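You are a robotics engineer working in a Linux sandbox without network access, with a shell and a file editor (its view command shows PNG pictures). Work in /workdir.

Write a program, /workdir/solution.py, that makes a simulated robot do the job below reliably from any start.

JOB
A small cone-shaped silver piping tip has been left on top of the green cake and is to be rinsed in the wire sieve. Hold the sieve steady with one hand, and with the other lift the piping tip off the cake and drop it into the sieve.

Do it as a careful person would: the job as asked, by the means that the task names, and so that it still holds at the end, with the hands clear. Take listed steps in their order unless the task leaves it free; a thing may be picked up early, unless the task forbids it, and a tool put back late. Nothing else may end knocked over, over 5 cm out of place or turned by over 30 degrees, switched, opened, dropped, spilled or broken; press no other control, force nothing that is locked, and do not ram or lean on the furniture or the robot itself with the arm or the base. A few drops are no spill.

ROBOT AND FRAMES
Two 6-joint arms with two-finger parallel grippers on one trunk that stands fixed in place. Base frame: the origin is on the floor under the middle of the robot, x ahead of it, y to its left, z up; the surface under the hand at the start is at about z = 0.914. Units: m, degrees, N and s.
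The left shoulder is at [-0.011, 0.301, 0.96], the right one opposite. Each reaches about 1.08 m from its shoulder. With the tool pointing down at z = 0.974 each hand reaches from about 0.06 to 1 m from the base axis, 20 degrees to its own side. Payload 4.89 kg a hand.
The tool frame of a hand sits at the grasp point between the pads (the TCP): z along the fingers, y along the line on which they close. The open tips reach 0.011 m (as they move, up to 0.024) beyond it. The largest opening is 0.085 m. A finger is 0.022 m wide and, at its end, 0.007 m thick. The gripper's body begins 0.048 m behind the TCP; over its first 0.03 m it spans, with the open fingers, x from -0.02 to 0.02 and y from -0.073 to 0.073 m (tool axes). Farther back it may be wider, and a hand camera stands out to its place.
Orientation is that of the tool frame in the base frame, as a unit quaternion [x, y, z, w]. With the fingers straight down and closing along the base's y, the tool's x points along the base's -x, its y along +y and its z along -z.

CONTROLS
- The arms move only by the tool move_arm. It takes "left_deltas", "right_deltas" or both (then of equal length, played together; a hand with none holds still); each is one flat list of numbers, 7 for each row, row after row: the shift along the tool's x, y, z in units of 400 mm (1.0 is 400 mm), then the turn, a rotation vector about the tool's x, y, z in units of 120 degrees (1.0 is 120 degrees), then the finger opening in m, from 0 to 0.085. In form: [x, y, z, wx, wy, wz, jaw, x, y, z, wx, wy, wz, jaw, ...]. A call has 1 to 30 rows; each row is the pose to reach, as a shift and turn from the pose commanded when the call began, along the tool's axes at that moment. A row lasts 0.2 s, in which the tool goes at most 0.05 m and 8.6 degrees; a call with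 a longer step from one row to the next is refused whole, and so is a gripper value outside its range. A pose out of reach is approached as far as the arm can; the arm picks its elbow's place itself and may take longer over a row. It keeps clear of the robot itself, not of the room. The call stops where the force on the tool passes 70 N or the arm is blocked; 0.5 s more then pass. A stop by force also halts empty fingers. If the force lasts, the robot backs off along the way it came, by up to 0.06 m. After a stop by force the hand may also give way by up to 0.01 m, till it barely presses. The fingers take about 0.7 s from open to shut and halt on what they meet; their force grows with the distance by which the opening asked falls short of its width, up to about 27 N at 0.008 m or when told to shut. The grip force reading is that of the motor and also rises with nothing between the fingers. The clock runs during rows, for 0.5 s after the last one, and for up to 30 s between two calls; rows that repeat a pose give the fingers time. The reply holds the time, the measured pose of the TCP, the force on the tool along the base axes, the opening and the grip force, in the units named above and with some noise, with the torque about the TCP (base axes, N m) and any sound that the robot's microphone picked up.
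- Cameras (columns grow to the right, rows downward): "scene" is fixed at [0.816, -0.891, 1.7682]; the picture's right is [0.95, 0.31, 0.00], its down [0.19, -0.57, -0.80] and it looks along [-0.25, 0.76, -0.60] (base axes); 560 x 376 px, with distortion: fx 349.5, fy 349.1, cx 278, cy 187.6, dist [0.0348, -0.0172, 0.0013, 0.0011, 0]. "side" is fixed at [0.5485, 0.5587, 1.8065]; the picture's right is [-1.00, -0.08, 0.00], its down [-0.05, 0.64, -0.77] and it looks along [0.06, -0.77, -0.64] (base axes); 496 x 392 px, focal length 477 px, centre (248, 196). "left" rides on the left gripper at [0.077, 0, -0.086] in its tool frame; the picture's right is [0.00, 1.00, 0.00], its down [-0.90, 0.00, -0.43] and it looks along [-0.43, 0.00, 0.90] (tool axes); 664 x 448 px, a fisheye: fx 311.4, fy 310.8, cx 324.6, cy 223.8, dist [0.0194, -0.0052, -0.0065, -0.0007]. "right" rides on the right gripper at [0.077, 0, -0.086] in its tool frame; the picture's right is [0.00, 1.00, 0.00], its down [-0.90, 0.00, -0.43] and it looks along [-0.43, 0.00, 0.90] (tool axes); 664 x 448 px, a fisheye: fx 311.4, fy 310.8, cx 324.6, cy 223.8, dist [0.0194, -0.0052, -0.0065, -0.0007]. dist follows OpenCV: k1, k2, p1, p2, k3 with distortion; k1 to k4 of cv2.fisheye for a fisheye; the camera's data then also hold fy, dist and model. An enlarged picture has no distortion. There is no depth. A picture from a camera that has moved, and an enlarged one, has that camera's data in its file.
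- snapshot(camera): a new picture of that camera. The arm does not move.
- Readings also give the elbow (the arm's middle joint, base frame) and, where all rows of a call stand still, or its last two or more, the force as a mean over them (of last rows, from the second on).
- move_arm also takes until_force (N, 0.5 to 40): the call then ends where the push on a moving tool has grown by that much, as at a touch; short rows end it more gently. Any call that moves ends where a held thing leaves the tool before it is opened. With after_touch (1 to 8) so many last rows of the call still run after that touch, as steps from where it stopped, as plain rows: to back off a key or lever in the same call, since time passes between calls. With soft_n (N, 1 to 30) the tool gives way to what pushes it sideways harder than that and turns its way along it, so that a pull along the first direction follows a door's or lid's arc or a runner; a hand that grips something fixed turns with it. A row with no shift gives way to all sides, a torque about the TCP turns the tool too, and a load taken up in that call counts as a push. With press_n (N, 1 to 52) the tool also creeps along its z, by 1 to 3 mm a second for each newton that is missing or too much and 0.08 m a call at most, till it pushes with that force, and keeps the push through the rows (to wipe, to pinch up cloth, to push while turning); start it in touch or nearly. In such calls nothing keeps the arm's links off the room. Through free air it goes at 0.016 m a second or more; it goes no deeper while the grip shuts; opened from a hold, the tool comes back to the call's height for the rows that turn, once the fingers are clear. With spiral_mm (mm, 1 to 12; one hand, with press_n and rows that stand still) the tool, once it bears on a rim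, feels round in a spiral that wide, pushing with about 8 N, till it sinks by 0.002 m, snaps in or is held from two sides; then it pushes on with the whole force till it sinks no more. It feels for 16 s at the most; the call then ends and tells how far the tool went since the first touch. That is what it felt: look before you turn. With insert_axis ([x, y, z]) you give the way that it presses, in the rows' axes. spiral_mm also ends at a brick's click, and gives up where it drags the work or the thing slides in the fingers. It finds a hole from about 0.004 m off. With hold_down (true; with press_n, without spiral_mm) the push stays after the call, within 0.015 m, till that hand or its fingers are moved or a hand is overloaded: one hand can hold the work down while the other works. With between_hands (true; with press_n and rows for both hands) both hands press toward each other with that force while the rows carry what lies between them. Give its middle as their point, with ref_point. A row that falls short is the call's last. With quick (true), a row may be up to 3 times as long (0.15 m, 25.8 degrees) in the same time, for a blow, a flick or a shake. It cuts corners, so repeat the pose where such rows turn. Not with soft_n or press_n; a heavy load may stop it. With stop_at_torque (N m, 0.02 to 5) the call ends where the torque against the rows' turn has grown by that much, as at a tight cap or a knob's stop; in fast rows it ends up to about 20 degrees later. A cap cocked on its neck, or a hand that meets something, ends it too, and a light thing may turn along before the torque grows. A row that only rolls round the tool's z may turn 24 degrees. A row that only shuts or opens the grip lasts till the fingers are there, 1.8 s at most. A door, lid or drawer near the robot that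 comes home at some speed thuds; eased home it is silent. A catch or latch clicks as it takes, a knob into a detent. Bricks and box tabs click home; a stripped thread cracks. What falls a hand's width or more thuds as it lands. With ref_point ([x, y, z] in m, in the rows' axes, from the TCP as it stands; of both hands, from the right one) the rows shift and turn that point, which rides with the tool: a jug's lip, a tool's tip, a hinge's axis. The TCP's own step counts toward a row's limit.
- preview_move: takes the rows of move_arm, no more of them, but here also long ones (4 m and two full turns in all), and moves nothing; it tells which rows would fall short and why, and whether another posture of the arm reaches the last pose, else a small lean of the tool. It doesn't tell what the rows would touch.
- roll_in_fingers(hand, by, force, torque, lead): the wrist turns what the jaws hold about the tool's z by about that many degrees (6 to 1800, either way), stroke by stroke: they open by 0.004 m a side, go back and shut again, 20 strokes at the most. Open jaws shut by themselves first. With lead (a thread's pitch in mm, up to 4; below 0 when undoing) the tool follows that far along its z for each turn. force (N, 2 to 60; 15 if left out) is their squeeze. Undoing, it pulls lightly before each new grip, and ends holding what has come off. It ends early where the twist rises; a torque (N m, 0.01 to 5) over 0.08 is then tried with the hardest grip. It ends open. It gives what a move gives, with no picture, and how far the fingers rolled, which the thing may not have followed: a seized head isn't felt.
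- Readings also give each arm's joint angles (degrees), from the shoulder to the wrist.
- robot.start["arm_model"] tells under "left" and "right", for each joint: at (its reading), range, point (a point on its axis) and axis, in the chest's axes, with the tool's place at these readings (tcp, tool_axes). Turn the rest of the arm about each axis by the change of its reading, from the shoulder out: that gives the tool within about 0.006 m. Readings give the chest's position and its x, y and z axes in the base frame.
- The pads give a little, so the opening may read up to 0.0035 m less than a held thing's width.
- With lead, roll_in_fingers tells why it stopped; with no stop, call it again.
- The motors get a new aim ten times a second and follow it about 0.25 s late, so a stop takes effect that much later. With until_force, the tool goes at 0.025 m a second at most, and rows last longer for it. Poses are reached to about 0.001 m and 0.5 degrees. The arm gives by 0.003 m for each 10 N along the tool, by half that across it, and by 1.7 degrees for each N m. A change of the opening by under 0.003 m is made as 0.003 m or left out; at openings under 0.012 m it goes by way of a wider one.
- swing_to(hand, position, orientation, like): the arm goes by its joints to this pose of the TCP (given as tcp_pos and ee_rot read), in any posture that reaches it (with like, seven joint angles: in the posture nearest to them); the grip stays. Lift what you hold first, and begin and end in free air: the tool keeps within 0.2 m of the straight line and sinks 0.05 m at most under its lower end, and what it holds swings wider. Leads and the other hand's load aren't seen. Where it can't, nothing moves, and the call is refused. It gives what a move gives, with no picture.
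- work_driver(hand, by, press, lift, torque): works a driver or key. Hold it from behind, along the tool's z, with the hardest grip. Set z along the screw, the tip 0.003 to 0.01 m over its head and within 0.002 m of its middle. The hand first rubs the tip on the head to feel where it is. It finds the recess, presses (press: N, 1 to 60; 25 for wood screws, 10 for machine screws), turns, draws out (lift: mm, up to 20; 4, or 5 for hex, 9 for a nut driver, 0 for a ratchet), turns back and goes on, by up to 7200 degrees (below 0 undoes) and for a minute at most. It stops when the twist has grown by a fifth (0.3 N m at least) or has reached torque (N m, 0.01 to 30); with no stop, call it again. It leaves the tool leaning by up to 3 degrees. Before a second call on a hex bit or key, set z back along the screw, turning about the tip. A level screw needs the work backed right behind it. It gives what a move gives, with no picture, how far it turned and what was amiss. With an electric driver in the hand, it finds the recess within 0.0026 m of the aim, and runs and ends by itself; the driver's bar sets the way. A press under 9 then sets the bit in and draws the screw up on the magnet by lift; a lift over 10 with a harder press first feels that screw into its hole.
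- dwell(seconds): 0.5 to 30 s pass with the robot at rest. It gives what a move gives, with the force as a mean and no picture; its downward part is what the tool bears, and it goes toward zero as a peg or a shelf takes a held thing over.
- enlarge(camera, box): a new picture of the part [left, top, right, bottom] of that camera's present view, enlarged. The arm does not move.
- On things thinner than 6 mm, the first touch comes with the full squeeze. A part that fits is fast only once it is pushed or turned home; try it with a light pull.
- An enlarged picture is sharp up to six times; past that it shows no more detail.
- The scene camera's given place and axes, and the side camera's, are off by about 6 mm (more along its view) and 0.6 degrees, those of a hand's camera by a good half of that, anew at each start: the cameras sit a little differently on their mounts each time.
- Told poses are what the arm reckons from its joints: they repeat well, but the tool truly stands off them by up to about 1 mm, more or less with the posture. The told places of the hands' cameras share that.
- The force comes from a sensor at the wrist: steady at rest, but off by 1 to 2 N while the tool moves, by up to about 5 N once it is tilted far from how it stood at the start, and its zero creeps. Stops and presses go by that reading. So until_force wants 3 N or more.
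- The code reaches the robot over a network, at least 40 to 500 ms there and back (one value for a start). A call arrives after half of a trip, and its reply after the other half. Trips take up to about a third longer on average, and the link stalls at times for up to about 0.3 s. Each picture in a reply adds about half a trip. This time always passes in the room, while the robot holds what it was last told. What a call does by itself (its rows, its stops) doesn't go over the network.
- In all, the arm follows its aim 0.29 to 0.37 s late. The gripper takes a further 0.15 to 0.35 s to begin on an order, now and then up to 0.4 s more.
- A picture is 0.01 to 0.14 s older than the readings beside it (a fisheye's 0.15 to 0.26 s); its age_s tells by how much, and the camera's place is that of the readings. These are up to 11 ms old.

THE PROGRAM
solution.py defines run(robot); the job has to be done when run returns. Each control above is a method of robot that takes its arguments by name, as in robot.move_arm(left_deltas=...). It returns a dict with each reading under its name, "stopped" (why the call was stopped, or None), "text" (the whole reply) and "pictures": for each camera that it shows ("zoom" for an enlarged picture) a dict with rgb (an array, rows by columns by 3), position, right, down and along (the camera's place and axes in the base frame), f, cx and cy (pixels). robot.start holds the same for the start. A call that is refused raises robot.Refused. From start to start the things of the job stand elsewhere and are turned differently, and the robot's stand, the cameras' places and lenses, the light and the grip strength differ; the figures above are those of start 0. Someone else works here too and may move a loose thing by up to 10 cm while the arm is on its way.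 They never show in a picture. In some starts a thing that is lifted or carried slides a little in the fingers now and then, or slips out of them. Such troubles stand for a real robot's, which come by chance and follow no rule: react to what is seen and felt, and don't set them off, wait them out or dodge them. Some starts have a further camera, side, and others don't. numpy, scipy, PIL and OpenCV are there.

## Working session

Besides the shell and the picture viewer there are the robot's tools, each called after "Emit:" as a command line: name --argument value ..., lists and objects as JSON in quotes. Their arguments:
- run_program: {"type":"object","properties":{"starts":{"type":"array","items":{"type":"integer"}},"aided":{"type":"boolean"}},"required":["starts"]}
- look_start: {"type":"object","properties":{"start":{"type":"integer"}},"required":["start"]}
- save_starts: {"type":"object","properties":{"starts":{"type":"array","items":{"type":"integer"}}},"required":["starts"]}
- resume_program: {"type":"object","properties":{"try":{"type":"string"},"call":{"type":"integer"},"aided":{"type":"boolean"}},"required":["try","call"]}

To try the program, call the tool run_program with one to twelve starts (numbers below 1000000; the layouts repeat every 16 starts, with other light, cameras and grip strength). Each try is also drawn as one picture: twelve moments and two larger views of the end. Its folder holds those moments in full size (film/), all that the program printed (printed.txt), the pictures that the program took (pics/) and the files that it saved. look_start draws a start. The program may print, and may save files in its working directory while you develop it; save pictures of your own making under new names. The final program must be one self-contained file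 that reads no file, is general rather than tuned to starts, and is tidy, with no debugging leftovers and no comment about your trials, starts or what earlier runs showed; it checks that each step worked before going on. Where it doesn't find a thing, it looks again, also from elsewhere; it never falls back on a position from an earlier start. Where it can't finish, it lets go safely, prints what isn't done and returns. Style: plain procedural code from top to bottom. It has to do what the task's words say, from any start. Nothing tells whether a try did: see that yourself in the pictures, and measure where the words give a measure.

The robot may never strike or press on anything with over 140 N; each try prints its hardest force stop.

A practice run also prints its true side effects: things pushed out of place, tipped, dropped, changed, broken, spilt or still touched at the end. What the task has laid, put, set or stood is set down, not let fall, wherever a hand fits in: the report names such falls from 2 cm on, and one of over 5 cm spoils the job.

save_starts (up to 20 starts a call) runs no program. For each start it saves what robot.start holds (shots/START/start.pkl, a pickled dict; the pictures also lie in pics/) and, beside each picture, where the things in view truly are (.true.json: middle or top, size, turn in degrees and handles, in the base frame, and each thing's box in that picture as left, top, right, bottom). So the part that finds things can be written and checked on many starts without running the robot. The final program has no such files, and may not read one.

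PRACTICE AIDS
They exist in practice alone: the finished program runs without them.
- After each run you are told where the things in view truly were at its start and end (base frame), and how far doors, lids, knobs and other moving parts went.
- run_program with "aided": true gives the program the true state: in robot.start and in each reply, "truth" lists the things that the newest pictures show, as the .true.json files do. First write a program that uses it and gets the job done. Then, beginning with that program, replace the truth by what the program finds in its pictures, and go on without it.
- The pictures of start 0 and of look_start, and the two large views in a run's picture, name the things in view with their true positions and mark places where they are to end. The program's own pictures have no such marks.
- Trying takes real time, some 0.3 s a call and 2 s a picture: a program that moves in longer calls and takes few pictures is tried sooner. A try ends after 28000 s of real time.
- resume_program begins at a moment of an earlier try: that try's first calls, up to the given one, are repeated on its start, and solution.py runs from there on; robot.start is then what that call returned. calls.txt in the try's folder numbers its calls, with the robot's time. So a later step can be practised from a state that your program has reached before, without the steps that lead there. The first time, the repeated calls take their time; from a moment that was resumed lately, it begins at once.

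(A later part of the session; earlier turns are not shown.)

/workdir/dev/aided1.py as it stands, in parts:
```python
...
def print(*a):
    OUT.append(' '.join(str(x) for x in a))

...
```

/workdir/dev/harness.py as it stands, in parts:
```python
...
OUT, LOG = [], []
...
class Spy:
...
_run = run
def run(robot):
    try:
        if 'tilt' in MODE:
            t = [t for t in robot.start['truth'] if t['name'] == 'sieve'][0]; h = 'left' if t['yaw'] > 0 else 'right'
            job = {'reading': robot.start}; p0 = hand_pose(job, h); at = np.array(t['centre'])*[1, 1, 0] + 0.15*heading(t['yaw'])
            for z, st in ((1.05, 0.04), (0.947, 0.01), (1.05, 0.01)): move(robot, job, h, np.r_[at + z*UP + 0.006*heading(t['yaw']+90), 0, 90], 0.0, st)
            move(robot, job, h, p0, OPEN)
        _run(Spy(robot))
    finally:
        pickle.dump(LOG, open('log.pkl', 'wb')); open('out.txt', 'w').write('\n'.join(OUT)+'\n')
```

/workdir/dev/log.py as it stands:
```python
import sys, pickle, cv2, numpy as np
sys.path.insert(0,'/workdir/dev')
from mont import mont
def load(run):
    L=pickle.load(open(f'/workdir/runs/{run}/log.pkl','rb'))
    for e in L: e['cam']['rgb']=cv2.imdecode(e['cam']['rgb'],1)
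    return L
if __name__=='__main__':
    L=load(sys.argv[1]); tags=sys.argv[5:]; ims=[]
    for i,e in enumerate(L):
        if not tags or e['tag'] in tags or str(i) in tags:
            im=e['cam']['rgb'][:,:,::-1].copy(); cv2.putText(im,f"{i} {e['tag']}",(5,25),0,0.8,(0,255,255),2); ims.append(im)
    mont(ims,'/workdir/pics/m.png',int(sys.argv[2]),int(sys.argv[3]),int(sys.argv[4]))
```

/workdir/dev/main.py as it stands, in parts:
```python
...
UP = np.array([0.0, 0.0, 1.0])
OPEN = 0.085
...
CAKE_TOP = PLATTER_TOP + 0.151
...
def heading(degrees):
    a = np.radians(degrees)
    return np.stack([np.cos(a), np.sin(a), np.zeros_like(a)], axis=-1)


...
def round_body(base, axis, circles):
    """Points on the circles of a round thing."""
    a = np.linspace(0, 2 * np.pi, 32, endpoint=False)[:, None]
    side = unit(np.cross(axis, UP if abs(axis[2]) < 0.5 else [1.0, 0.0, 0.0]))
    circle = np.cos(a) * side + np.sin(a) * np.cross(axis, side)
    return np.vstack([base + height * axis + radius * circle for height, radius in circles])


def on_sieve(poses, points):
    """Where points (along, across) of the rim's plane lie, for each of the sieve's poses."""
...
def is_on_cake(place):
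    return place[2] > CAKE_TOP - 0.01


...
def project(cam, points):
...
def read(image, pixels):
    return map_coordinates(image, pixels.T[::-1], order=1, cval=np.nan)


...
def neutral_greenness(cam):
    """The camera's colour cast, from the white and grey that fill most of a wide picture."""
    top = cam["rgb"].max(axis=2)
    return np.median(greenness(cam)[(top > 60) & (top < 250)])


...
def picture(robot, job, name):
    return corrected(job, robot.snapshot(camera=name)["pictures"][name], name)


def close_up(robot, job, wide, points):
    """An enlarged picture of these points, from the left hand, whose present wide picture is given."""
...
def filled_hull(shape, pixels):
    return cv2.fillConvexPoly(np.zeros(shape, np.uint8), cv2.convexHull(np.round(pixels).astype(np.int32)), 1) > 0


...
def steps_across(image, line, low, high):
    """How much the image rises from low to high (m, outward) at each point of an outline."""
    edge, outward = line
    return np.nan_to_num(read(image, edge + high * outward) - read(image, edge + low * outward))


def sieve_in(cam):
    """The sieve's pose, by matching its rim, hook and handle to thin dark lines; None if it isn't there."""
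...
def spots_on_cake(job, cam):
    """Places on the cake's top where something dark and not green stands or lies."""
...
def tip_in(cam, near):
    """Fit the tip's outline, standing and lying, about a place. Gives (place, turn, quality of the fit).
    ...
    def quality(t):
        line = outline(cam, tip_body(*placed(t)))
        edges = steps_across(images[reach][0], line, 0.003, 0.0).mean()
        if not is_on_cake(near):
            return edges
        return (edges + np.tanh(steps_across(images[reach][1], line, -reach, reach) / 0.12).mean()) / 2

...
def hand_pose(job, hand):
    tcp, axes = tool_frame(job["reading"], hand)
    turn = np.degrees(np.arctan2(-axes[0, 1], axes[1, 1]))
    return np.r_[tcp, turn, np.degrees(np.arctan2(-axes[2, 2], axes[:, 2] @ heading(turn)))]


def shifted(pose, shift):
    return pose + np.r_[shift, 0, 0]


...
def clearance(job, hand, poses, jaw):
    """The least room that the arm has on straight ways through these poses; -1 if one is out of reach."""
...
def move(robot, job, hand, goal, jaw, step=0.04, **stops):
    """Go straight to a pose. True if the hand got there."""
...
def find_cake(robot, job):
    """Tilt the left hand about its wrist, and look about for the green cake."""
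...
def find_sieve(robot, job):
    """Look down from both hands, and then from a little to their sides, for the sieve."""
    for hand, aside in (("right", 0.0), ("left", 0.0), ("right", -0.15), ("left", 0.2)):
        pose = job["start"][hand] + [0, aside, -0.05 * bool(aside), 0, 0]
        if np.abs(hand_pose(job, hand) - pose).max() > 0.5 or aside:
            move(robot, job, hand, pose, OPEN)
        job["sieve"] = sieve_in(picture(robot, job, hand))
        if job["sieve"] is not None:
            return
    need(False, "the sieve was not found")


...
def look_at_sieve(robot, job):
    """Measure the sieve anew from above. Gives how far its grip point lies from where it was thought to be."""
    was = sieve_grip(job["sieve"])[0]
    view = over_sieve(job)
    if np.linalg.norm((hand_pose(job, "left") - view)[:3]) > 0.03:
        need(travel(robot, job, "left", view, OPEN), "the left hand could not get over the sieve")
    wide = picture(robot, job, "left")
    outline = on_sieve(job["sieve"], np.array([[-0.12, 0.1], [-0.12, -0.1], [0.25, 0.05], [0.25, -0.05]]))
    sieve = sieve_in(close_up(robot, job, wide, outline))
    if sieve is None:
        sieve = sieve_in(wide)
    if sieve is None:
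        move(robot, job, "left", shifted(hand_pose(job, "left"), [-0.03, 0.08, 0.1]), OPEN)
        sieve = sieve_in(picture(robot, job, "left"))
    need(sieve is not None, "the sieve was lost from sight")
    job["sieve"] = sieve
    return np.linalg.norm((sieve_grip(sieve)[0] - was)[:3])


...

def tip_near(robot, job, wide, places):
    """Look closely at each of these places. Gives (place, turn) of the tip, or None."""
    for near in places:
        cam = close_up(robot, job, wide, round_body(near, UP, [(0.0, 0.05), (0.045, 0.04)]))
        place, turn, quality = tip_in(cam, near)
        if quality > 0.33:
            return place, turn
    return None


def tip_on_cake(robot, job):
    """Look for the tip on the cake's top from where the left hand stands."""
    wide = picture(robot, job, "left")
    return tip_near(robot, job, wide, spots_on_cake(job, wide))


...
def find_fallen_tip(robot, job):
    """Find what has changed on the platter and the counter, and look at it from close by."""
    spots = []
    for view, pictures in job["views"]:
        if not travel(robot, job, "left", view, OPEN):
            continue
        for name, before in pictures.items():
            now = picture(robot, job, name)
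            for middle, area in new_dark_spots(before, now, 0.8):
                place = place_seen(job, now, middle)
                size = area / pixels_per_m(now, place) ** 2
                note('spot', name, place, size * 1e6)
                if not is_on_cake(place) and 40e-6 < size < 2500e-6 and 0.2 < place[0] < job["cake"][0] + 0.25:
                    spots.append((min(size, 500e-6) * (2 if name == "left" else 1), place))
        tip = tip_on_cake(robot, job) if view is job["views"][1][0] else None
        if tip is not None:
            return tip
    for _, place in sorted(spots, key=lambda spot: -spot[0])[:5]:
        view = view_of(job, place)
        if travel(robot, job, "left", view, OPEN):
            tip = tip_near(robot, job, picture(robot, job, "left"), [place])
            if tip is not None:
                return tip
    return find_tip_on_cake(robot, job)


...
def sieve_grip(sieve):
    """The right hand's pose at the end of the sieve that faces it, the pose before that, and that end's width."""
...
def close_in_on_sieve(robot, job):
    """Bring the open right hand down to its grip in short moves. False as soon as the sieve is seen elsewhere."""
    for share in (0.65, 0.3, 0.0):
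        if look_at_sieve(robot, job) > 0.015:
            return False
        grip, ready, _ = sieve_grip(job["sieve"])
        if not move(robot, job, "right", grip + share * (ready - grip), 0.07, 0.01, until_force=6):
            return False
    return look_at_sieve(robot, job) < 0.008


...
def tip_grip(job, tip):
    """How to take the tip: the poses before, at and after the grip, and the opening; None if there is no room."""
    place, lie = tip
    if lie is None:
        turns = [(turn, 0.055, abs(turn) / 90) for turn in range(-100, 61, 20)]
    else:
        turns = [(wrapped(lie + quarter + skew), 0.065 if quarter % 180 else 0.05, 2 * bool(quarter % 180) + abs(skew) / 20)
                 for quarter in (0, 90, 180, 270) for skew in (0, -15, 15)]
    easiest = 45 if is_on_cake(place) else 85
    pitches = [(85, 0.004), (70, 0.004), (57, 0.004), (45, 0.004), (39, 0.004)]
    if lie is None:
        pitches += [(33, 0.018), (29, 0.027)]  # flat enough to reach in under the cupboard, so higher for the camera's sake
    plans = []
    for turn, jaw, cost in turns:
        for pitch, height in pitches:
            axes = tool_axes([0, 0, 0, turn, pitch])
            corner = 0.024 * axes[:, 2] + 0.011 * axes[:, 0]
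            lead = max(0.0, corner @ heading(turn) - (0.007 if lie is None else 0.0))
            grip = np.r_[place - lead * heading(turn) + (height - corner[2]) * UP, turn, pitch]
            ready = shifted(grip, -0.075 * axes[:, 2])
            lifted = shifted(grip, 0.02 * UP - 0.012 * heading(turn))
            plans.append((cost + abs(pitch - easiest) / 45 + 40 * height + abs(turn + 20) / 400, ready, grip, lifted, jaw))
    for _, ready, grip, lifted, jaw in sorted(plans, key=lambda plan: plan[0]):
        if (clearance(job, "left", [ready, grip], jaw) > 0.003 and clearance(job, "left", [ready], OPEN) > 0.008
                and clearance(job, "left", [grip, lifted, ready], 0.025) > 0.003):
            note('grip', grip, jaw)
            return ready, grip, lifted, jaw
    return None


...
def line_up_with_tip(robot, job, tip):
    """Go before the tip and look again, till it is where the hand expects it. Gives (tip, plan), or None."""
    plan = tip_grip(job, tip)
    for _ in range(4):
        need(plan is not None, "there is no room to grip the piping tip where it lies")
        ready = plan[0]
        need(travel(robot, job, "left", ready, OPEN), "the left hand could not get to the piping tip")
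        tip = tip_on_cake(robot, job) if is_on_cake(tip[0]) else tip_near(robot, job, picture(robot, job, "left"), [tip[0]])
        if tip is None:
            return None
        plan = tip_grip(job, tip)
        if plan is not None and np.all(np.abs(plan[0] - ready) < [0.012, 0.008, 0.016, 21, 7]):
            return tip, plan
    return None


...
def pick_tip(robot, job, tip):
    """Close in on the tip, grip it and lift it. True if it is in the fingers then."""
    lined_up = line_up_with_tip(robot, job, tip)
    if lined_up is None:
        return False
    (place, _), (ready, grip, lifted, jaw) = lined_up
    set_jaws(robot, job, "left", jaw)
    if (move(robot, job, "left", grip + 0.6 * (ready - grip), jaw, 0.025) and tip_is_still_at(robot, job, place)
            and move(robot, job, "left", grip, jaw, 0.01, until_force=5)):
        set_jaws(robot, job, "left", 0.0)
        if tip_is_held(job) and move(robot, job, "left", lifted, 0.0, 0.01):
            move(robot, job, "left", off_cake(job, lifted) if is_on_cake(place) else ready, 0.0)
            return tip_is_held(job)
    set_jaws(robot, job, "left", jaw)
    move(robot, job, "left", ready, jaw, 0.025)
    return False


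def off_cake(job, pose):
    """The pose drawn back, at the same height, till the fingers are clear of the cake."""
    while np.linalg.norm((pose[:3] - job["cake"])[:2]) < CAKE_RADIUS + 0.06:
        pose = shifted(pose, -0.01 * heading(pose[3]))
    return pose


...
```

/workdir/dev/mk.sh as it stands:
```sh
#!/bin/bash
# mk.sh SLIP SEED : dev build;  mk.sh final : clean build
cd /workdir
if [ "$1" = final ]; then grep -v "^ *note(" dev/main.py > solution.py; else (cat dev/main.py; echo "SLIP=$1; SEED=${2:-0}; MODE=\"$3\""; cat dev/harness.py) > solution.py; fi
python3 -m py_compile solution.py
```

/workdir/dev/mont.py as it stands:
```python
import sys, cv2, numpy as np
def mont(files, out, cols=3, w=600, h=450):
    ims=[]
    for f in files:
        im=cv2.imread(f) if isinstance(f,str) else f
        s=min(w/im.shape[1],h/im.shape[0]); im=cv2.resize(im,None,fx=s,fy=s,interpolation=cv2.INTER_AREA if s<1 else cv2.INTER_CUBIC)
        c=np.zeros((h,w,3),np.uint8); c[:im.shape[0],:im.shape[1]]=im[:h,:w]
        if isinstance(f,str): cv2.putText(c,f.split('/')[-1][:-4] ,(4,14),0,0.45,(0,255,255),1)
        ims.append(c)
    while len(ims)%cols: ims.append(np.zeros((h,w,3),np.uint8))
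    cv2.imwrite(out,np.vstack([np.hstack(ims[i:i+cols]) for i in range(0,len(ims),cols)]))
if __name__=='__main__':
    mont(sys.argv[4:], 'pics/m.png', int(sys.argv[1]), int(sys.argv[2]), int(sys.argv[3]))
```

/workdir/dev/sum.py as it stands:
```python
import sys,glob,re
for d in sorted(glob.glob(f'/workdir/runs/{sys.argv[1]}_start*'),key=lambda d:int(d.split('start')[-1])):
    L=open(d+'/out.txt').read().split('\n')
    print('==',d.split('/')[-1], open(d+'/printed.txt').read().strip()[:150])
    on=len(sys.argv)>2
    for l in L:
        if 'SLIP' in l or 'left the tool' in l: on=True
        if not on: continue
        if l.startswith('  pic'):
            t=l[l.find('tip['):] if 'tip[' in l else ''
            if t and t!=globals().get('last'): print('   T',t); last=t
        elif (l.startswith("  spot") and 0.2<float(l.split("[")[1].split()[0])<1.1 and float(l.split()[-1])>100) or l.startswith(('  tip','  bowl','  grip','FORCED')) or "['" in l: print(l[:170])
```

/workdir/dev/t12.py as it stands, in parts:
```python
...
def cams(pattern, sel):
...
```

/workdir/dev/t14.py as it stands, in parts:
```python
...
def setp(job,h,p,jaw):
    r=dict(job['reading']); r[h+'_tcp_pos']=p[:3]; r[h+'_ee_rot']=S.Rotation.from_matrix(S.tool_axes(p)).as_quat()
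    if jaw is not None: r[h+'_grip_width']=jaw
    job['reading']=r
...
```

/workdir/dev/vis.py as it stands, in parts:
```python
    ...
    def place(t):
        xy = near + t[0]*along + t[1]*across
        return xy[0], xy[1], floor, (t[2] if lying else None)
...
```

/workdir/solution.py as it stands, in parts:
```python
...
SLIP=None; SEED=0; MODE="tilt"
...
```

```bash
cd /workdir && python3 - <<'E'
p='dev/main.py'; s=open(p).read()
def rep(a,b):
    global s
    assert s.count(a)==1,(s.count(a),a); s=s.replace(a,b)
rep('''    if lie is None:
        pitches += [(33, 0.018), (29, 0.027)]  # flat enough to reach in under the cupboard, so higher for the camera's sake
''','''    if lie is None:
        pitches.append((33, 0.018))  # flat enough to reach far in under the cupboard, and high enough for the camera
    under_cupboard = max(0.0, place[0] - job["cake"][0] - 0.02) * is_on_cake(place)
''')
rep("ready = shifted(grip, -0.075 * axes[:, 2])","ready = shifted(grip, -0.075 * axes[:, 2] - under_cupboard * heading(turn))")
rep('''and clearance(job, "left", [grip, lifted, ready], 0.025) > 0.003):''','''and clearance(job, "left", [grip, lifted, away], 0.025) > 0.003):''')
rep('''            plans.append((cost + abs(pitch - easiest) / 45 + 40 * height + abs(turn + 20) / 400, ready, grip, lifted, jaw))
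    for _, ready, grip, lifted, jaw in sorted(plans, key=lambda plan: plan[0]):
''','''            plans.append((cost + abs(pitch - easiest) / 45 + 40 * height + abs(turn + 20) / 400, ready, grip, lifted, jaw))
    for _, ready, grip, lifted, jaw in sorted(plans, key=lambda plan: plan[0]):
        away = off_cake(job, lifted) if is_on_cake(place) else ready
''')
rep("            return ready, grip, lifted, jaw\n","            return ready, grip, lifted, away, jaw\n")
rep('''the poses before, at and after the grip, and the opening; None''','''the poses before the grip, at it, lifted and away, and the opening; None''')
rep("(place, _), (ready, grip, lifted, jaw) = lined_up","(place, _), (ready, grip, lifted, away, jaw) = lined_up")
rep('''move(robot, job, "left", off_cake(job, lifted) if is_on_cake(place) else ready, 0.0)''','''move(robot, job, "left", away, 0.0)''')
rep('''    """Measure the sieve anew from above. Gives how far its grip point lies from where it was thought to be."""
    was = sieve_grip(job["sieve"])[0]
''','''    """Measure the sieve anew from above. Gives how far its rim lies from where it was thought to be."""
''')
rep('''    job["sieve"] = sieve
    return np.linalg.norm((sieve_grip(sieve)[0] - was)[:3])
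''','''    was, now = on_sieve([job["sieve"], sieve], np.array([[-0.06, 0.0], [0.06, 0.0]]))
    job["sieve"] = sieve
    return np.linalg.norm(now - was, axis=1).mean()
''')
rep("return look_at_sieve(robot, job) < 0.008","return look_at_sieve(robot, job) < 0.01")
rep('''    outline = on_sieve(job["sieve"], np.array([[-0.12, 0.1], [-0.12, -0.1], [0.25, 0.05], [0.25, -0.05]]))
    sieve = sieve_in(close_up(robot, job, wide, outline))''','''    corners = on_sieve(job["sieve"], np.array([[-0.12, 0.1], [-0.12, -0.1], [0.25, 0.05], [0.25, -0.05]]))
    sieve = sieve_in(close_up(robot, job, wide, corners))''')
rep('''def tip_near(robot, job, wide, places):''','''def tip_near(robot, job, wide, places, least=0.33):''')
rep("if quality > 0.33:","if quality > least:")
rep('''        tip = tip_on_cake(robot, job) if is_on_cake(tip[0]) else tip_near(robot, job, picture(robot, job, "left"), [tip[0]])
''','''        wide = picture(robot, job, "left")
        tip = tip_near(robot, job, wide, [tip[0]] + (spots_on_cake(job, wide) if is_on_cake(tip[0]) else []))
''')
rep('''[place])
    return tip is not None and''','''[place], least=0.2)
    return tip is not None and''')
rep('''        return (edges + np.tanh(steps_across(images[reach][1], line, -reach, reach) / 0.12).mean()) / 2''','''        return 0.4 * edges + 0.6 * np.tanh(steps_across(images[reach][1], line, -reach, reach) / 0.12).mean()''')
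open(p,'w').write(s)
E
dev/mk.sh None
python3 - <<'E'
import sys; sys.path.insert(0,'/workdir/dev'); sys.path.insert(0,'/workdir')
import solution as S, numpy as np
from t14 import setp
for cake in ([.835,.103,0],[.885,.153,0],[.935,.153,0],[.935,.103,0]):
  cake=np.array(cake); job={'reading':{},'cake':cake,'sieve':np.array([.5,-.1,90,6.3])}
  setp(job,'right',S.sieve_grip(job['sieve'])[0],.03); row=[]
  for tp in ([.03,0],[.05,0],[.07,0],[.09,0],[.06,-.065],[.06,.065],[.03,-.085],[0,-.09]):
    p=S.tip_grip(job,(cake+[*tp,S.CAKE_TOP],None)); row.append(f"{tp}:{None if p is None else p[1][3:].astype(int)}")
  print(cake[:2],*row)
E
cat > /workdir/dev/t15.py <<'E'
import sys; sys.path.insert(0,'dev')
from t12 import *
from multiprocessing import Pool
def one(a):
    run,i,cam,t=a; c=np.array(t['centre']); out=[]
    # true fit, and fits about places where the tip is not (same picture is too small, so erase it by inpainting)
    near=np.r_[c[:2],CAKE_TOP]; f=S.tip_in(cam,near)
    m=S.filled_hull(cam['rgb'].shape[:2],S.project(cam,S.round_body(f[0]-0.002*UP,UP,[(0,.016),(.047,.012)])))
    im=cv2.inpaint(cam['rgb'],m.astype(np.uint8),5,cv2.INPAINT_TELEA); g=S.tip_in(dict(cam,rgb=im),near)
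    return f"{f[2]:.2f}/{g[2]:.2f}"
if __name__=='__main__':
    A=list(cams('011_*',lambda t:t['centre'][2]>1.2))+list(cams('007_start1[0-2]',lambda t:t['centre'][2]>1.2))
    with Pool(2) as p: print(*p.map(one,A))
E
cd /workdir; python3 dev/t15.py
```

```text
[0.835 0.103] [0.03, 0]:[ 0 45] [0.05, 0]:[ 0 45] [0.07, 0]:[ 0 39] [0.09, 0]:[ 0 33] [0.06, -0.065]:[ 0 39] [0.06, 0.065]:[ 0 39] [0.03, -0.085]:[ 0 45] [0, -0.09]:[ 0 45]
[0.885 0.153] [0.03, 0]:[ 0 45] [0.05, 0]:[ 0 45] [0.07, 0]:[ 0 39] [0.09, 0]:[ 0 33] [0.06, -0.065]:[ 0 39] [0.06, 0.065]:[ 0 39] [0.03, -0.085]:[ 0 45] [0, -0.09]:[ 0 45]
[0.935 0.153] [0.03, 0]:[ 0 45] [0.05, 0]:[ 0 45] [0.07, 0]:[ 0 39] [0.09, 0]:[ 0 33] [0.06, -0.065]:[-20  39] [0.06, 0.065]:[ 0 39] [0.03, -0.085]:[ 0 39] [0, -0.09]:[ 0 45]
[0.935 0.103] [0.03, 0]:[ 0 45] [0.05, 0]:[ 0 39] [0.07, 0]:[-20  39] [0.09, 0]:None [0.06, -0.065]:[-20  33] [0.06, 0.065]:[ 0 39] [0.03, -0.085]:[-20  39] [0, -0.09]:[ 0 39]
0.74/0.23 0.71/0.16 0.58/0.26 0.71/0.14 0.52/0.09 0.42/0.13 0.75/0.14 0.65/0.11 0.54/0.09 0.65/0.17 0.68/0.18 0.63/0.15 0.48/0.14 0.74/0.08 0.61/0.10
```

```bash
cd /workdir && python3 - <<'E'
p='dev/harness.py'; s=open(p).read()
s=s.replace('''        _run(Spy(robot))''','''        if 'place' in MODE:
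            T = {t['name']: t for t in robot.start['truth']}; t = T['sieve']; g = np.random.default_rng(int(1e4*t['centre'][0]) + SEED)
            tip = np.r_[T['large star piping tip']['centre'][:2], CAKE_TOP]
            job = {'reading': robot.start, 'mount': {}, 'neutral': neutral_greenness(robot.start['pictures']['left']), 'sieve': np.r_[(np.array(t['centre'])-0.062*heading(t['yaw']))[:2], t['yaw'], 6.3]}
            p0 = hand_pose(job, 'left'); find_cake(robot, job); job['cake'] = np.round((job['cake']-[.835, .103, 0])/.05)*.05+[.835, .103, 0]
            to = job['cake'] + g.uniform(0.07, 0.087)*heading(g.uniform(-45, 45)) + CAKE_TOP*UP
            r2, g2, l2, a2, _ = tip_grip(job, (to, None)); d = np.r_[tip-to, 0, 0]
            for p, j, st in ((r2+d, .055, .04), (g2+d, .055, .01), (g2+d, 0, .01), (g2+d, 0, .01), (l2+d, 0, .01), (l2, 0, .01), (shifted(g2, .001*UP), 0, .005), (g2, .055, .01), (g2, .055, .01), (r2, .055, .02), (shifted(a2, [-.1, 0, .05]), OPEN, .04), (p0, OPEN, .04)): move(robot, job, 'left', p, j, st)
            OUT.append(f'FORCED SLIP placed {to-job["cake"]}')
        _run(Spy(robot))''')
open(p,'w').write(s)
E
dev/mk.sh None 0 place
```

```text
(no output)
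```

Emit:
run_program --starts '[0,4,6,11]' --aided true

```text
start 0: the program ran to its end; ended at 155 s after 88 calls; force stops 0; side effects: none; picture: runs/012_start0/film.png
truly, at the start (base frame, m): sieve middle [0.476, -0.314, 0.96], turned -95.0 degrees; large star piping tip middle [0.819, 0.083, 1.218], turned 45.0 degrees
truly, at the end (base frame, m): sieve middle [0.473, -0.314, 0.96], turned -96.0 degrees; large star piping tip middle [0.452, -0.263, 0.925], turned -115.0 degrees; blue icing smoother middle [0.685, -0.459, 0.915], turned -87.0 degrees; white pearl dish middle [0.715, -0.24, 0.924], turned -90.0 degrees; pink icing comb middle [0.68, 0.0, 0.915], turned -90.0 degrees; large gold pearl middle [0.802, -0.351, 0.925], turned -90.0 degrees; large gold pearl middle [0.813, -0.343, 0.925], turned -90.0 degrees; grey pearl dish middle [0.815, -0.345, 0.924], turned -90.0 degrees; large gold pearl middle [0.821, -0.355, 0.925], turned -90.0 degrees; large gold pearl middle [0.811, -0.327, 0.925], turned -90.0 degrees; large gold pearl middle [0.827, -0.337, 0.925], turned -90.0 degrees; large gold pearl middle [0.825, -0.323, 0.925], turned -90.0 degrees; large gold pearl middle [0.835, -0.349, 0.925], turned -90.0 degrees; ramekin middle [0.875, -0.56, 0.937], turned -90.0 degrees
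truly, parts that move: turntable platter turns from 0 (shut) to 360 (open) degrees: 0 at the start, 0 to 0.1 on the way, 0.1 at the end
Done: the piping tip lies in the sieve.

start 4: the program ran to its end; ended at 128 s after 72 calls; force stops 0; side effects: none; picture: runs/012_start4/film.png
truly, at the start (base frame, m): sieve middle [0.426, -0.234, 0.96], turned 107.0 degrees; large star piping tip middle [0.765, 0.161, 1.218], turned -115.0 degrees
truly, at the end (base frame, m): sieve middle [0.425, -0.234, 0.96], turned 107.0 degrees; large star piping tip middle [0.457, -0.282, 0.927], turned 22.0 degrees; blue icing smoother middle [0.635, -0.409, 0.915], turned -87.0 degrees; large gold pearl middle [0.752, -0.301, 0.925], turned -90.0 degrees; white pearl dish middle [0.665, -0.19, 0.924], turned -90.0 degrees; large gold pearl middle [0.763, -0.292, 0.925], turned -90.0 degrees; large gold pearl middle [0.772, -0.305, 0.925], turned -90.0 degrees; grey pearl dish middle [0.765, -0.295, 0.924], turned -90.0 degrees; large gold pearl middle [0.762, -0.277, 0.925], turned -90.0 degrees; large gold pearl middle [0.777, -0.287, 0.925], turned -90.0 degrees; large gold pearl middle [0.785, -0.299, 0.925], turned -90.0 degrees; large gold pearl middle [0.775, -0.272, 0.925], turned -90.0 degrees; ramekin middle [0.825, -0.51, 0.937], turned -90.0 degrees; pink icing comb middle [0.63, 0.05, 0.915], turned -90.0 degrees; pink sugar flower middle [0.888, -0.406, 0.922], turned -57.0 degrees
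truly, parts that move: turntable platter turns from 0 (shut) to 360 (open) degrees: 0 at the start, -0.1 to 0 on the way, 0 at the end
Done: the piping tip lies in the sieve.

start 6: the program ran to its end; ended at 143 s after 71 calls; force stops 0; side effects: none; picture: runs/012_start6/film.png
truly, at the start (base frame, m): sieve middle [0.533, -0.063, 0.96], turned 87.0 degrees; large star piping tip middle [0.832, 0.178, 1.218], turned 93.0 degrees
truly, at the end (base frame, m): sieve middle [0.534, -0.063, 0.96], turned 88.0 degrees; large star piping tip middle [0.56, -0.124, 0.927], turned -171.0 degrees; small gold pearl middle [0.705, -0.214, 0.922], turned -90.0 degrees; small gold pearl middle [0.71, -0.222, 0.922], turned -90.0 degrees; blue icing smoother middle [0.685, -0.409, 0.915], turned -87.0 degrees; small gold pearl middle [0.708, -0.202, 0.922], turned -90.0 degrees; small gold pearl middle [0.712, -0.209, 0.922], turned -90.0 degrees; small gold pearl middle [0.718, -0.219, 0.922], turned -90.0 degrees; small gold pearl middle [0.716, -0.202, 0.922], turned -90.0 degrees; small gold pearl middle [0.721, -0.211, 0.922], turned -90.0 degrees; small gold pearl middle [0.727, -0.22, 0.922], turned -90.0 degrees; small gold pearl middle [0.716, -0.193, 0.922], turned -90.0 degrees; white pearl dish middle [0.715, -0.19, 0.924], turned -90.0 degrees; small gold pearl middle [0.725, -0.203, 0.922], turned -90.0 degrees; small gold pearl middle [0.729, -0.21, 0.922], turned -90.0 degrees; small gold pearl middle [0.734, -0.217, 0.922], turned -90.0 degrees
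truly, parts that move: turntable platter turns from 0 (shut) to 360 (open) degrees: 0 at the start, -0.3 to 0 on the way, 0 at the end; wooden paint brush bristles turns from 0 (shut) to 55 (open) degrees: 0.3 at the start, 0.3 to 0.3 on the way, 0.3 at the end
Done: the piping tip lies in the sieve.

start 11: the program ran to its end; ended at 130 s after 72 calls; force stops 0; side effects: none; picture: runs/012_start11/film.png
truly, at the start (base frame, m): sieve middle [0.574, -0.106, 0.96], turned -91.0 degrees; large star piping tip middle [0.91, 0.147, 1.218], turned -47.0 degrees
truly, at the end (base frame, m): sieve middle [0.571, -0.106, 0.96], turned -92.0 degrees; large star piping tip middle [0.555, -0.051, 0.926], turned 176.0 degrees; blue icing smoother middle [0.735, -0.359, 0.915], turned -87.0 degrees; small gold pearl middle [0.756, -0.164, 0.922], turned -90.0 degrees; small gold pearl middle [0.758, -0.152, 0.922], turned -90.0 degrees; small gold pearl middle [0.771, -0.161, 0.922], turned -90.0 degrees; small gold pearl middle [0.777, -0.17, 0.922], turned -90.0 degrees; white pearl dish middle [0.765, -0.14, 0.924], turned -90.0 degrees; small gold pearl middle [0.779, -0.16, 0.922], turned -90.0 degrees; small gold pearl middle [0.784, -0.167, 0.922], turned -90.0 degrees; small gold pearl middle [0.776, -0.14, 0.922], turned -90.0 degrees; small gold pearl middle [0.788, -0.151, 0.922], turned -90.0 degrees; pink icing comb middle [0.73, 0.1, 0.915], turned -90.0 degrees; large gold pearl middle [0.852, -0.251, 0.925], turned -90.0 degrees; large gold pearl middle [0.862, -0.227, 0.925], turned -90.0 degrees; large gold pearl middle [0.863, -0.242, 0.925], turned -90.0 degrees
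truly, parts that move: turntable platter turns from 0 (shut) to 360 (open) degrees: 0 at the start, 0 to 128.7 on the way, 128.5 at the end
Done: the piping tip lies in the sieve.
```

```bash
cd /workdir && python3 dev/sum.py 012 | cut -c1-150; grep -v "^  pic\|^  sieve" runs/012_start11/out.txt | cut -c1-150 | sed -n 12,40p; python3 - <<'E'
import sys; sys.path.insert(0,'/workdir/dev')
from log import load
L=load('012_start11')
print([(i,e['truth']['turntable platter'].get('yaw'),e['truth']['green cake']['yaw'] if 'green cake' in e['truth'] else None) for i,e in enumerate(L) if 'turntable platter' in e['truth']])
E
```

```text
== 012_start0 Done: the piping tip lies in the sieve.
FORCED SLIP placed [0.06706773 0.03795421 1.197     ]
   T tip[0.951, 0.141, 1.218]y45.0t0
  tip [0.9479 0.1403 1.197] None 0.6551
  grip [0.9432 0.1403 1.225 0 39] 0.055
  tip [0.9489 0.1408 1.197] None 0.6599
  grip [0.9442 0.1408 1.225 0 39] 0.055
   T tip[0.908, 0.071, 1.218]y45.0t0
  tip [0.9665 0.1329 1.197] None 0.2091 [0.959 0.1271 1.197] -91 0.3048
  bowl 0
  spot left [0.8897 0.0725 1.197] 603.6
  spot side [0.912 0.0805 1.197] 1421
  tip [0.9034 0.0705 1.197] None 0.5756
  grip [0.9012 0.0705 1.226 0 45] 0.055
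  tip [0.9064 0.0708 1.197] None 0.5338 [0.9114 0.0728 1.197] 3 0.2738
  grip [0.9042 0.0708 1.226 0 45] 0.055
  tip [0.9064 0.0711 1.197] None 0.4811 [0.8758 0.0799 1.197] 135.5 0.1417
138.0 l <genexpr> [0.4766, -0.2585, 1.0693] w0.0 ['heard: thud', 'stopped in row 14 (left hand): the held thing left the tool; the commanded pose is n
   T tip[0.452, -0.263, 0.926]y-111.0t103
  bowl 1390
   T tip[0.452, -0.263, 0.925]y-115.0t102
  bowl 1336
== 012_start4 Done: the piping tip lies in the sieve.
FORCED SLIP placed [ 0.07451642 -0.03255489  1.197     ]
   T tip[0.911, 0.12, 1.218]y-115.0t0
  tip [0.9153 0.1439 1.197] None 0.1712 [0.883 0.1524 1.197] -45 0.3232
  tip [0.9066 0.1213 1.197] None 0.6253
  grip [0.9018 0.1213 1.225 0 39] 0.055
  tip [0.9066 0.1208 1.197] None 0.623
  grip [0.9018 0.1208 1.225 0 39] 0.055
  tip [0.9076 0.1203 1.197] None 0.5908
   T tip[0.457, -0.282, 0.927]y22.0t92
  bowl 779.2
  bowl 806.6
== 012_start6 Done: the piping tip lies in the sieve.
FORCED SLIP placed [0.05674988 0.04525585 1.197     ]
   T tip[0.941, 0.198, 1.218]y92.0t0
  tip [0.9361 0.1962 1.197] None 0.7171
  grip [0.9314 0.1962 1.225 0 39] 0.055
  tip [0.9356 0.1977 1.197] None 0.6465
  grip [0.9309 0.1977 1.225 0 39] 0.055
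  tip [0.9356 0.1982 1.197] None 0.4984 [0.9261 0.1922 1.197] -87.5 0.312
   T tip[0.56, -0.124, 0.928]y-171.0t91
  bowl 1012
   T tip[0.56, -0.124, 0.927]y-171.0t92
  bowl 1110
== 012_start11 Done: the piping tip lies in the sieve.
FORCED SLIP placed [ 0.06626933 -0.03149976  1.197     ]
   T tip[0.9, 0.25, 1.206]y64.0t98
  tip [0.8883 0.2511 1.197] None 0.1994 [0.892 0.2463 1.197] 153.5 0.7608
  grip [0.8838 0.2504 1.226 -26.5 45] 0.05
  tip [0.8921 0.253 1.197] None 0.3221 [0.8959 0.2527 1.197] 150.5 0.6845
  grip [0.8879 0.2572 1.226 -29.5 45] 0.05
  tip [0.8949 0.2548 1.197] None 0.3031 [0.898 0.2532 1.197] 149 0.6845
  grip [0.8901 0.2579 1.226 -31 45] 0.05
  tip [0.893 0.2575 1.197] None 0.2606 [0.8949 0.2558 1.197] 147.5 0.5799
   T tip[0.555, -0.051, 0.927]y176.0t91
  bowl 1302
   T tip[0.555, -0.051, 0.926]y176.0t92
  bowl 1439
59.3 r close_in_on_sieve [0.5688, -0.2156, 0.9817] w0.0701 
65.1 r hold_sieve [0.5688, -0.2157, 0.9817] w0.026 
  travel left [0.613 0.1908 1.37 0 68] 0.02 0 0.02
71.8 l <genexpr> [0.6131, 0.1907, 1.3703] w0.0852 
  cake [0.914 0.1925 0] 0.8766
  travel left [0.6131 0.1907 1.37 -0.0687 67.99] 0.02 0 0.02
73.8 l <genexpr> [0.6131, 0.1906, 1.3702] w0.0852 
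  tip [0.8883 0.2511 1.197] None 0.1994 [0.892 0.2463 1.197] 153.5 0.7608
  grip [0.8838 0.2504 1.226 -26.5 45] 0.05
  travel left [0.8363 0.274 1.279 -26.5 45] 0.02 0 0.02
80.3 l <genexpr> [0.8356, 0.2746, 1.2786] w0.0852 
  tip [0.8921 0.253 1.197] None 0.3221 [0.8959 0.2527 1.197] 150.5 0.6845
  grip [0.8879 0.2572 1.226 -29.5 45] 0.05
  travel left [0.8418 0.2833 1.279 -29.5 45] 0.02 0 0.02
86.1 l <genexpr> [0.8418, 0.2826, 1.2791] w0.0852 
  tip [0.8949 0.2548 1.197] None 0.3031 [0.898 0.2532 1.197] 149 0.6845
  grip [0.8901 0.2579 1.226 -31 45] 0.05
91.3 l pick_tip [0.8426, 0.2838, 1.2788] w0.0499 
92.8 l pick_tip [0.8626, 0.2737, 1.2578] w0.0499 
  tip [0.893 0.2575 1.197] None 0.2606 [0.8949 0.2558 1.197] 147.5 0.5799
99.3 l pick_tip [0.8897, 0.2579, 1.2254] w0.0499 
101.0 l pick_tip [0.8897, 0.258, 1.2255] w0.0192 
102.6 l pick_tip [0.88, 0.2642, 1.2456] w0.0192 
104.3 l pick_tip [0.7936, 0.3149, 1.2464] w0.0192 
  drop [0.5717 -0.0528 0.96 -75.25 78] 0.0109
  travel left [0.5717 -0.0528 1.07 -75.25 78] 0.02 0 0.02
108.5 l <genexpr> [0.5728, -0.0534, 1.0693] w0.0192 
110.4 l drop_in_sieve [0.5719, -0.0524, 0.9857] w0.0192 
112.5 l drop_in_sieve [0.5714, -0.0524, 0.96] w0.0192 
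[(2, None, 39.0), (13, None, 39.0), (21, None, 39.0), (22, None, 39.0), (23, None, 39.0), (24, None, 39.0), (25, None, 39.0), (26, None, 39.0), (27, None, 39.0), (30, None, 39.0)]
```

View /workdir/runs/012_start11/film.png

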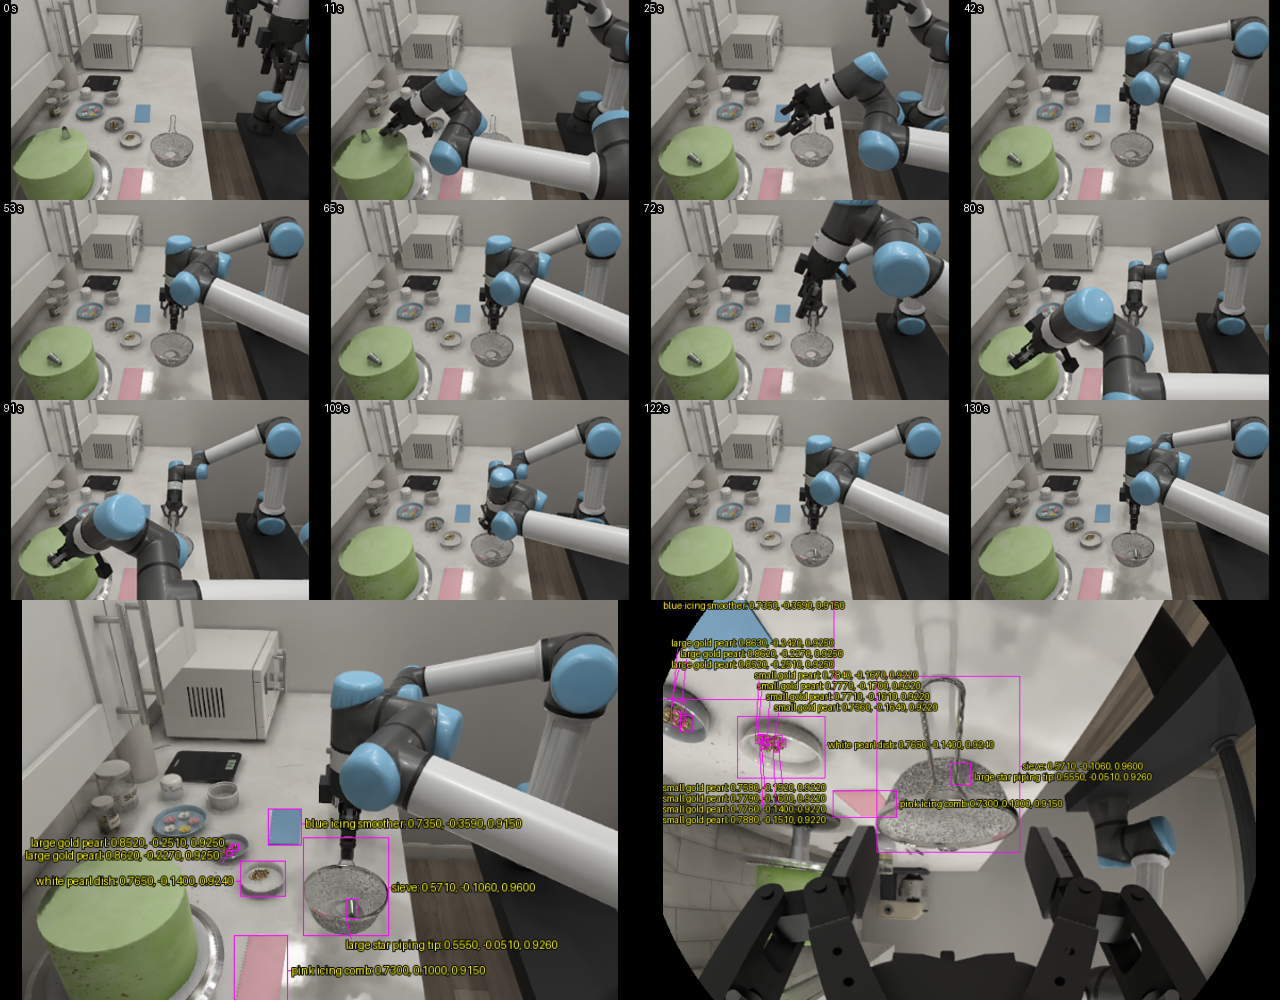

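```bash
cd /workdir && grep -n "tip_on_cake" runs/012_start4/out.txt | cut -c1-70; python3 dev/log.py 012_start4 4 340 300 17 18 19 20; sed -n '/w0.02/,$p' runs/012_start0/out.txt | grep -v "^  " | tail -14 | cut -c1-250
```

```text
42:  pic 17 left:bring_tip_to_sieve/find_tip_on_cake/tip_on_cake eve[0
43:  pic 18 zoom:find_tip_on_cake/tip_on_cake/tip_near eve[0.426, -0.2
47:  pic 19 left:bring_tip_to_sieve/find_tip_on_cake/tip_on_cake eve[0
48:  pic 20 zoom:find_tip_on_cake/tip_on_cake/tip_near eve[0.426, -0.2
104.6 l <genexpr> [0.487, -0.1914, 1.1763] w0.0853 
108.3 l <genexpr> [0.58, 0.1006, 1.3711] w0.0853 
113.3 l <genexpr> [0.8455, 0.0702, 1.2792] w0.0853 
118.5 l pick_tip [0.8456, 0.0702, 1.2789] w0.0551 
120.2 l pick_tip [0.8693, 0.0705, 1.2579] w0.0551 
127.6 l pick_tip [0.9045, 0.0706, 1.2255] w0.0551 
129.8 l pick_tip [0.9045, 0.0706, 1.2256] w0.0223 
131.5 l pick_tip [0.8918, 0.0719, 1.2459] w0.0223 
133.7 l pick_tip [0.712, 0.0711, 1.2444] w0.0223 
138.0 l <genexpr> [0.4766, -0.2585, 1.0693] w0.0 ['heard: thud', 'stopped in row 14 (left hand): the held thing left the tool; the commanded pose is now the measured one']
143.5 l <genexpr> [0.4862, -0.1912, 1.1761] w0.0853 
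146.8 r let_go_of_sieve [0.4629, -0.4212, 0.9811] w0.0705 
148.8 r let_go_of_sieve [0.454, -0.4733, 1.0619] w0.0705 
154.1 l <genexpr> [0.4861, -0.1914, 1.1771] w0.0853 
```

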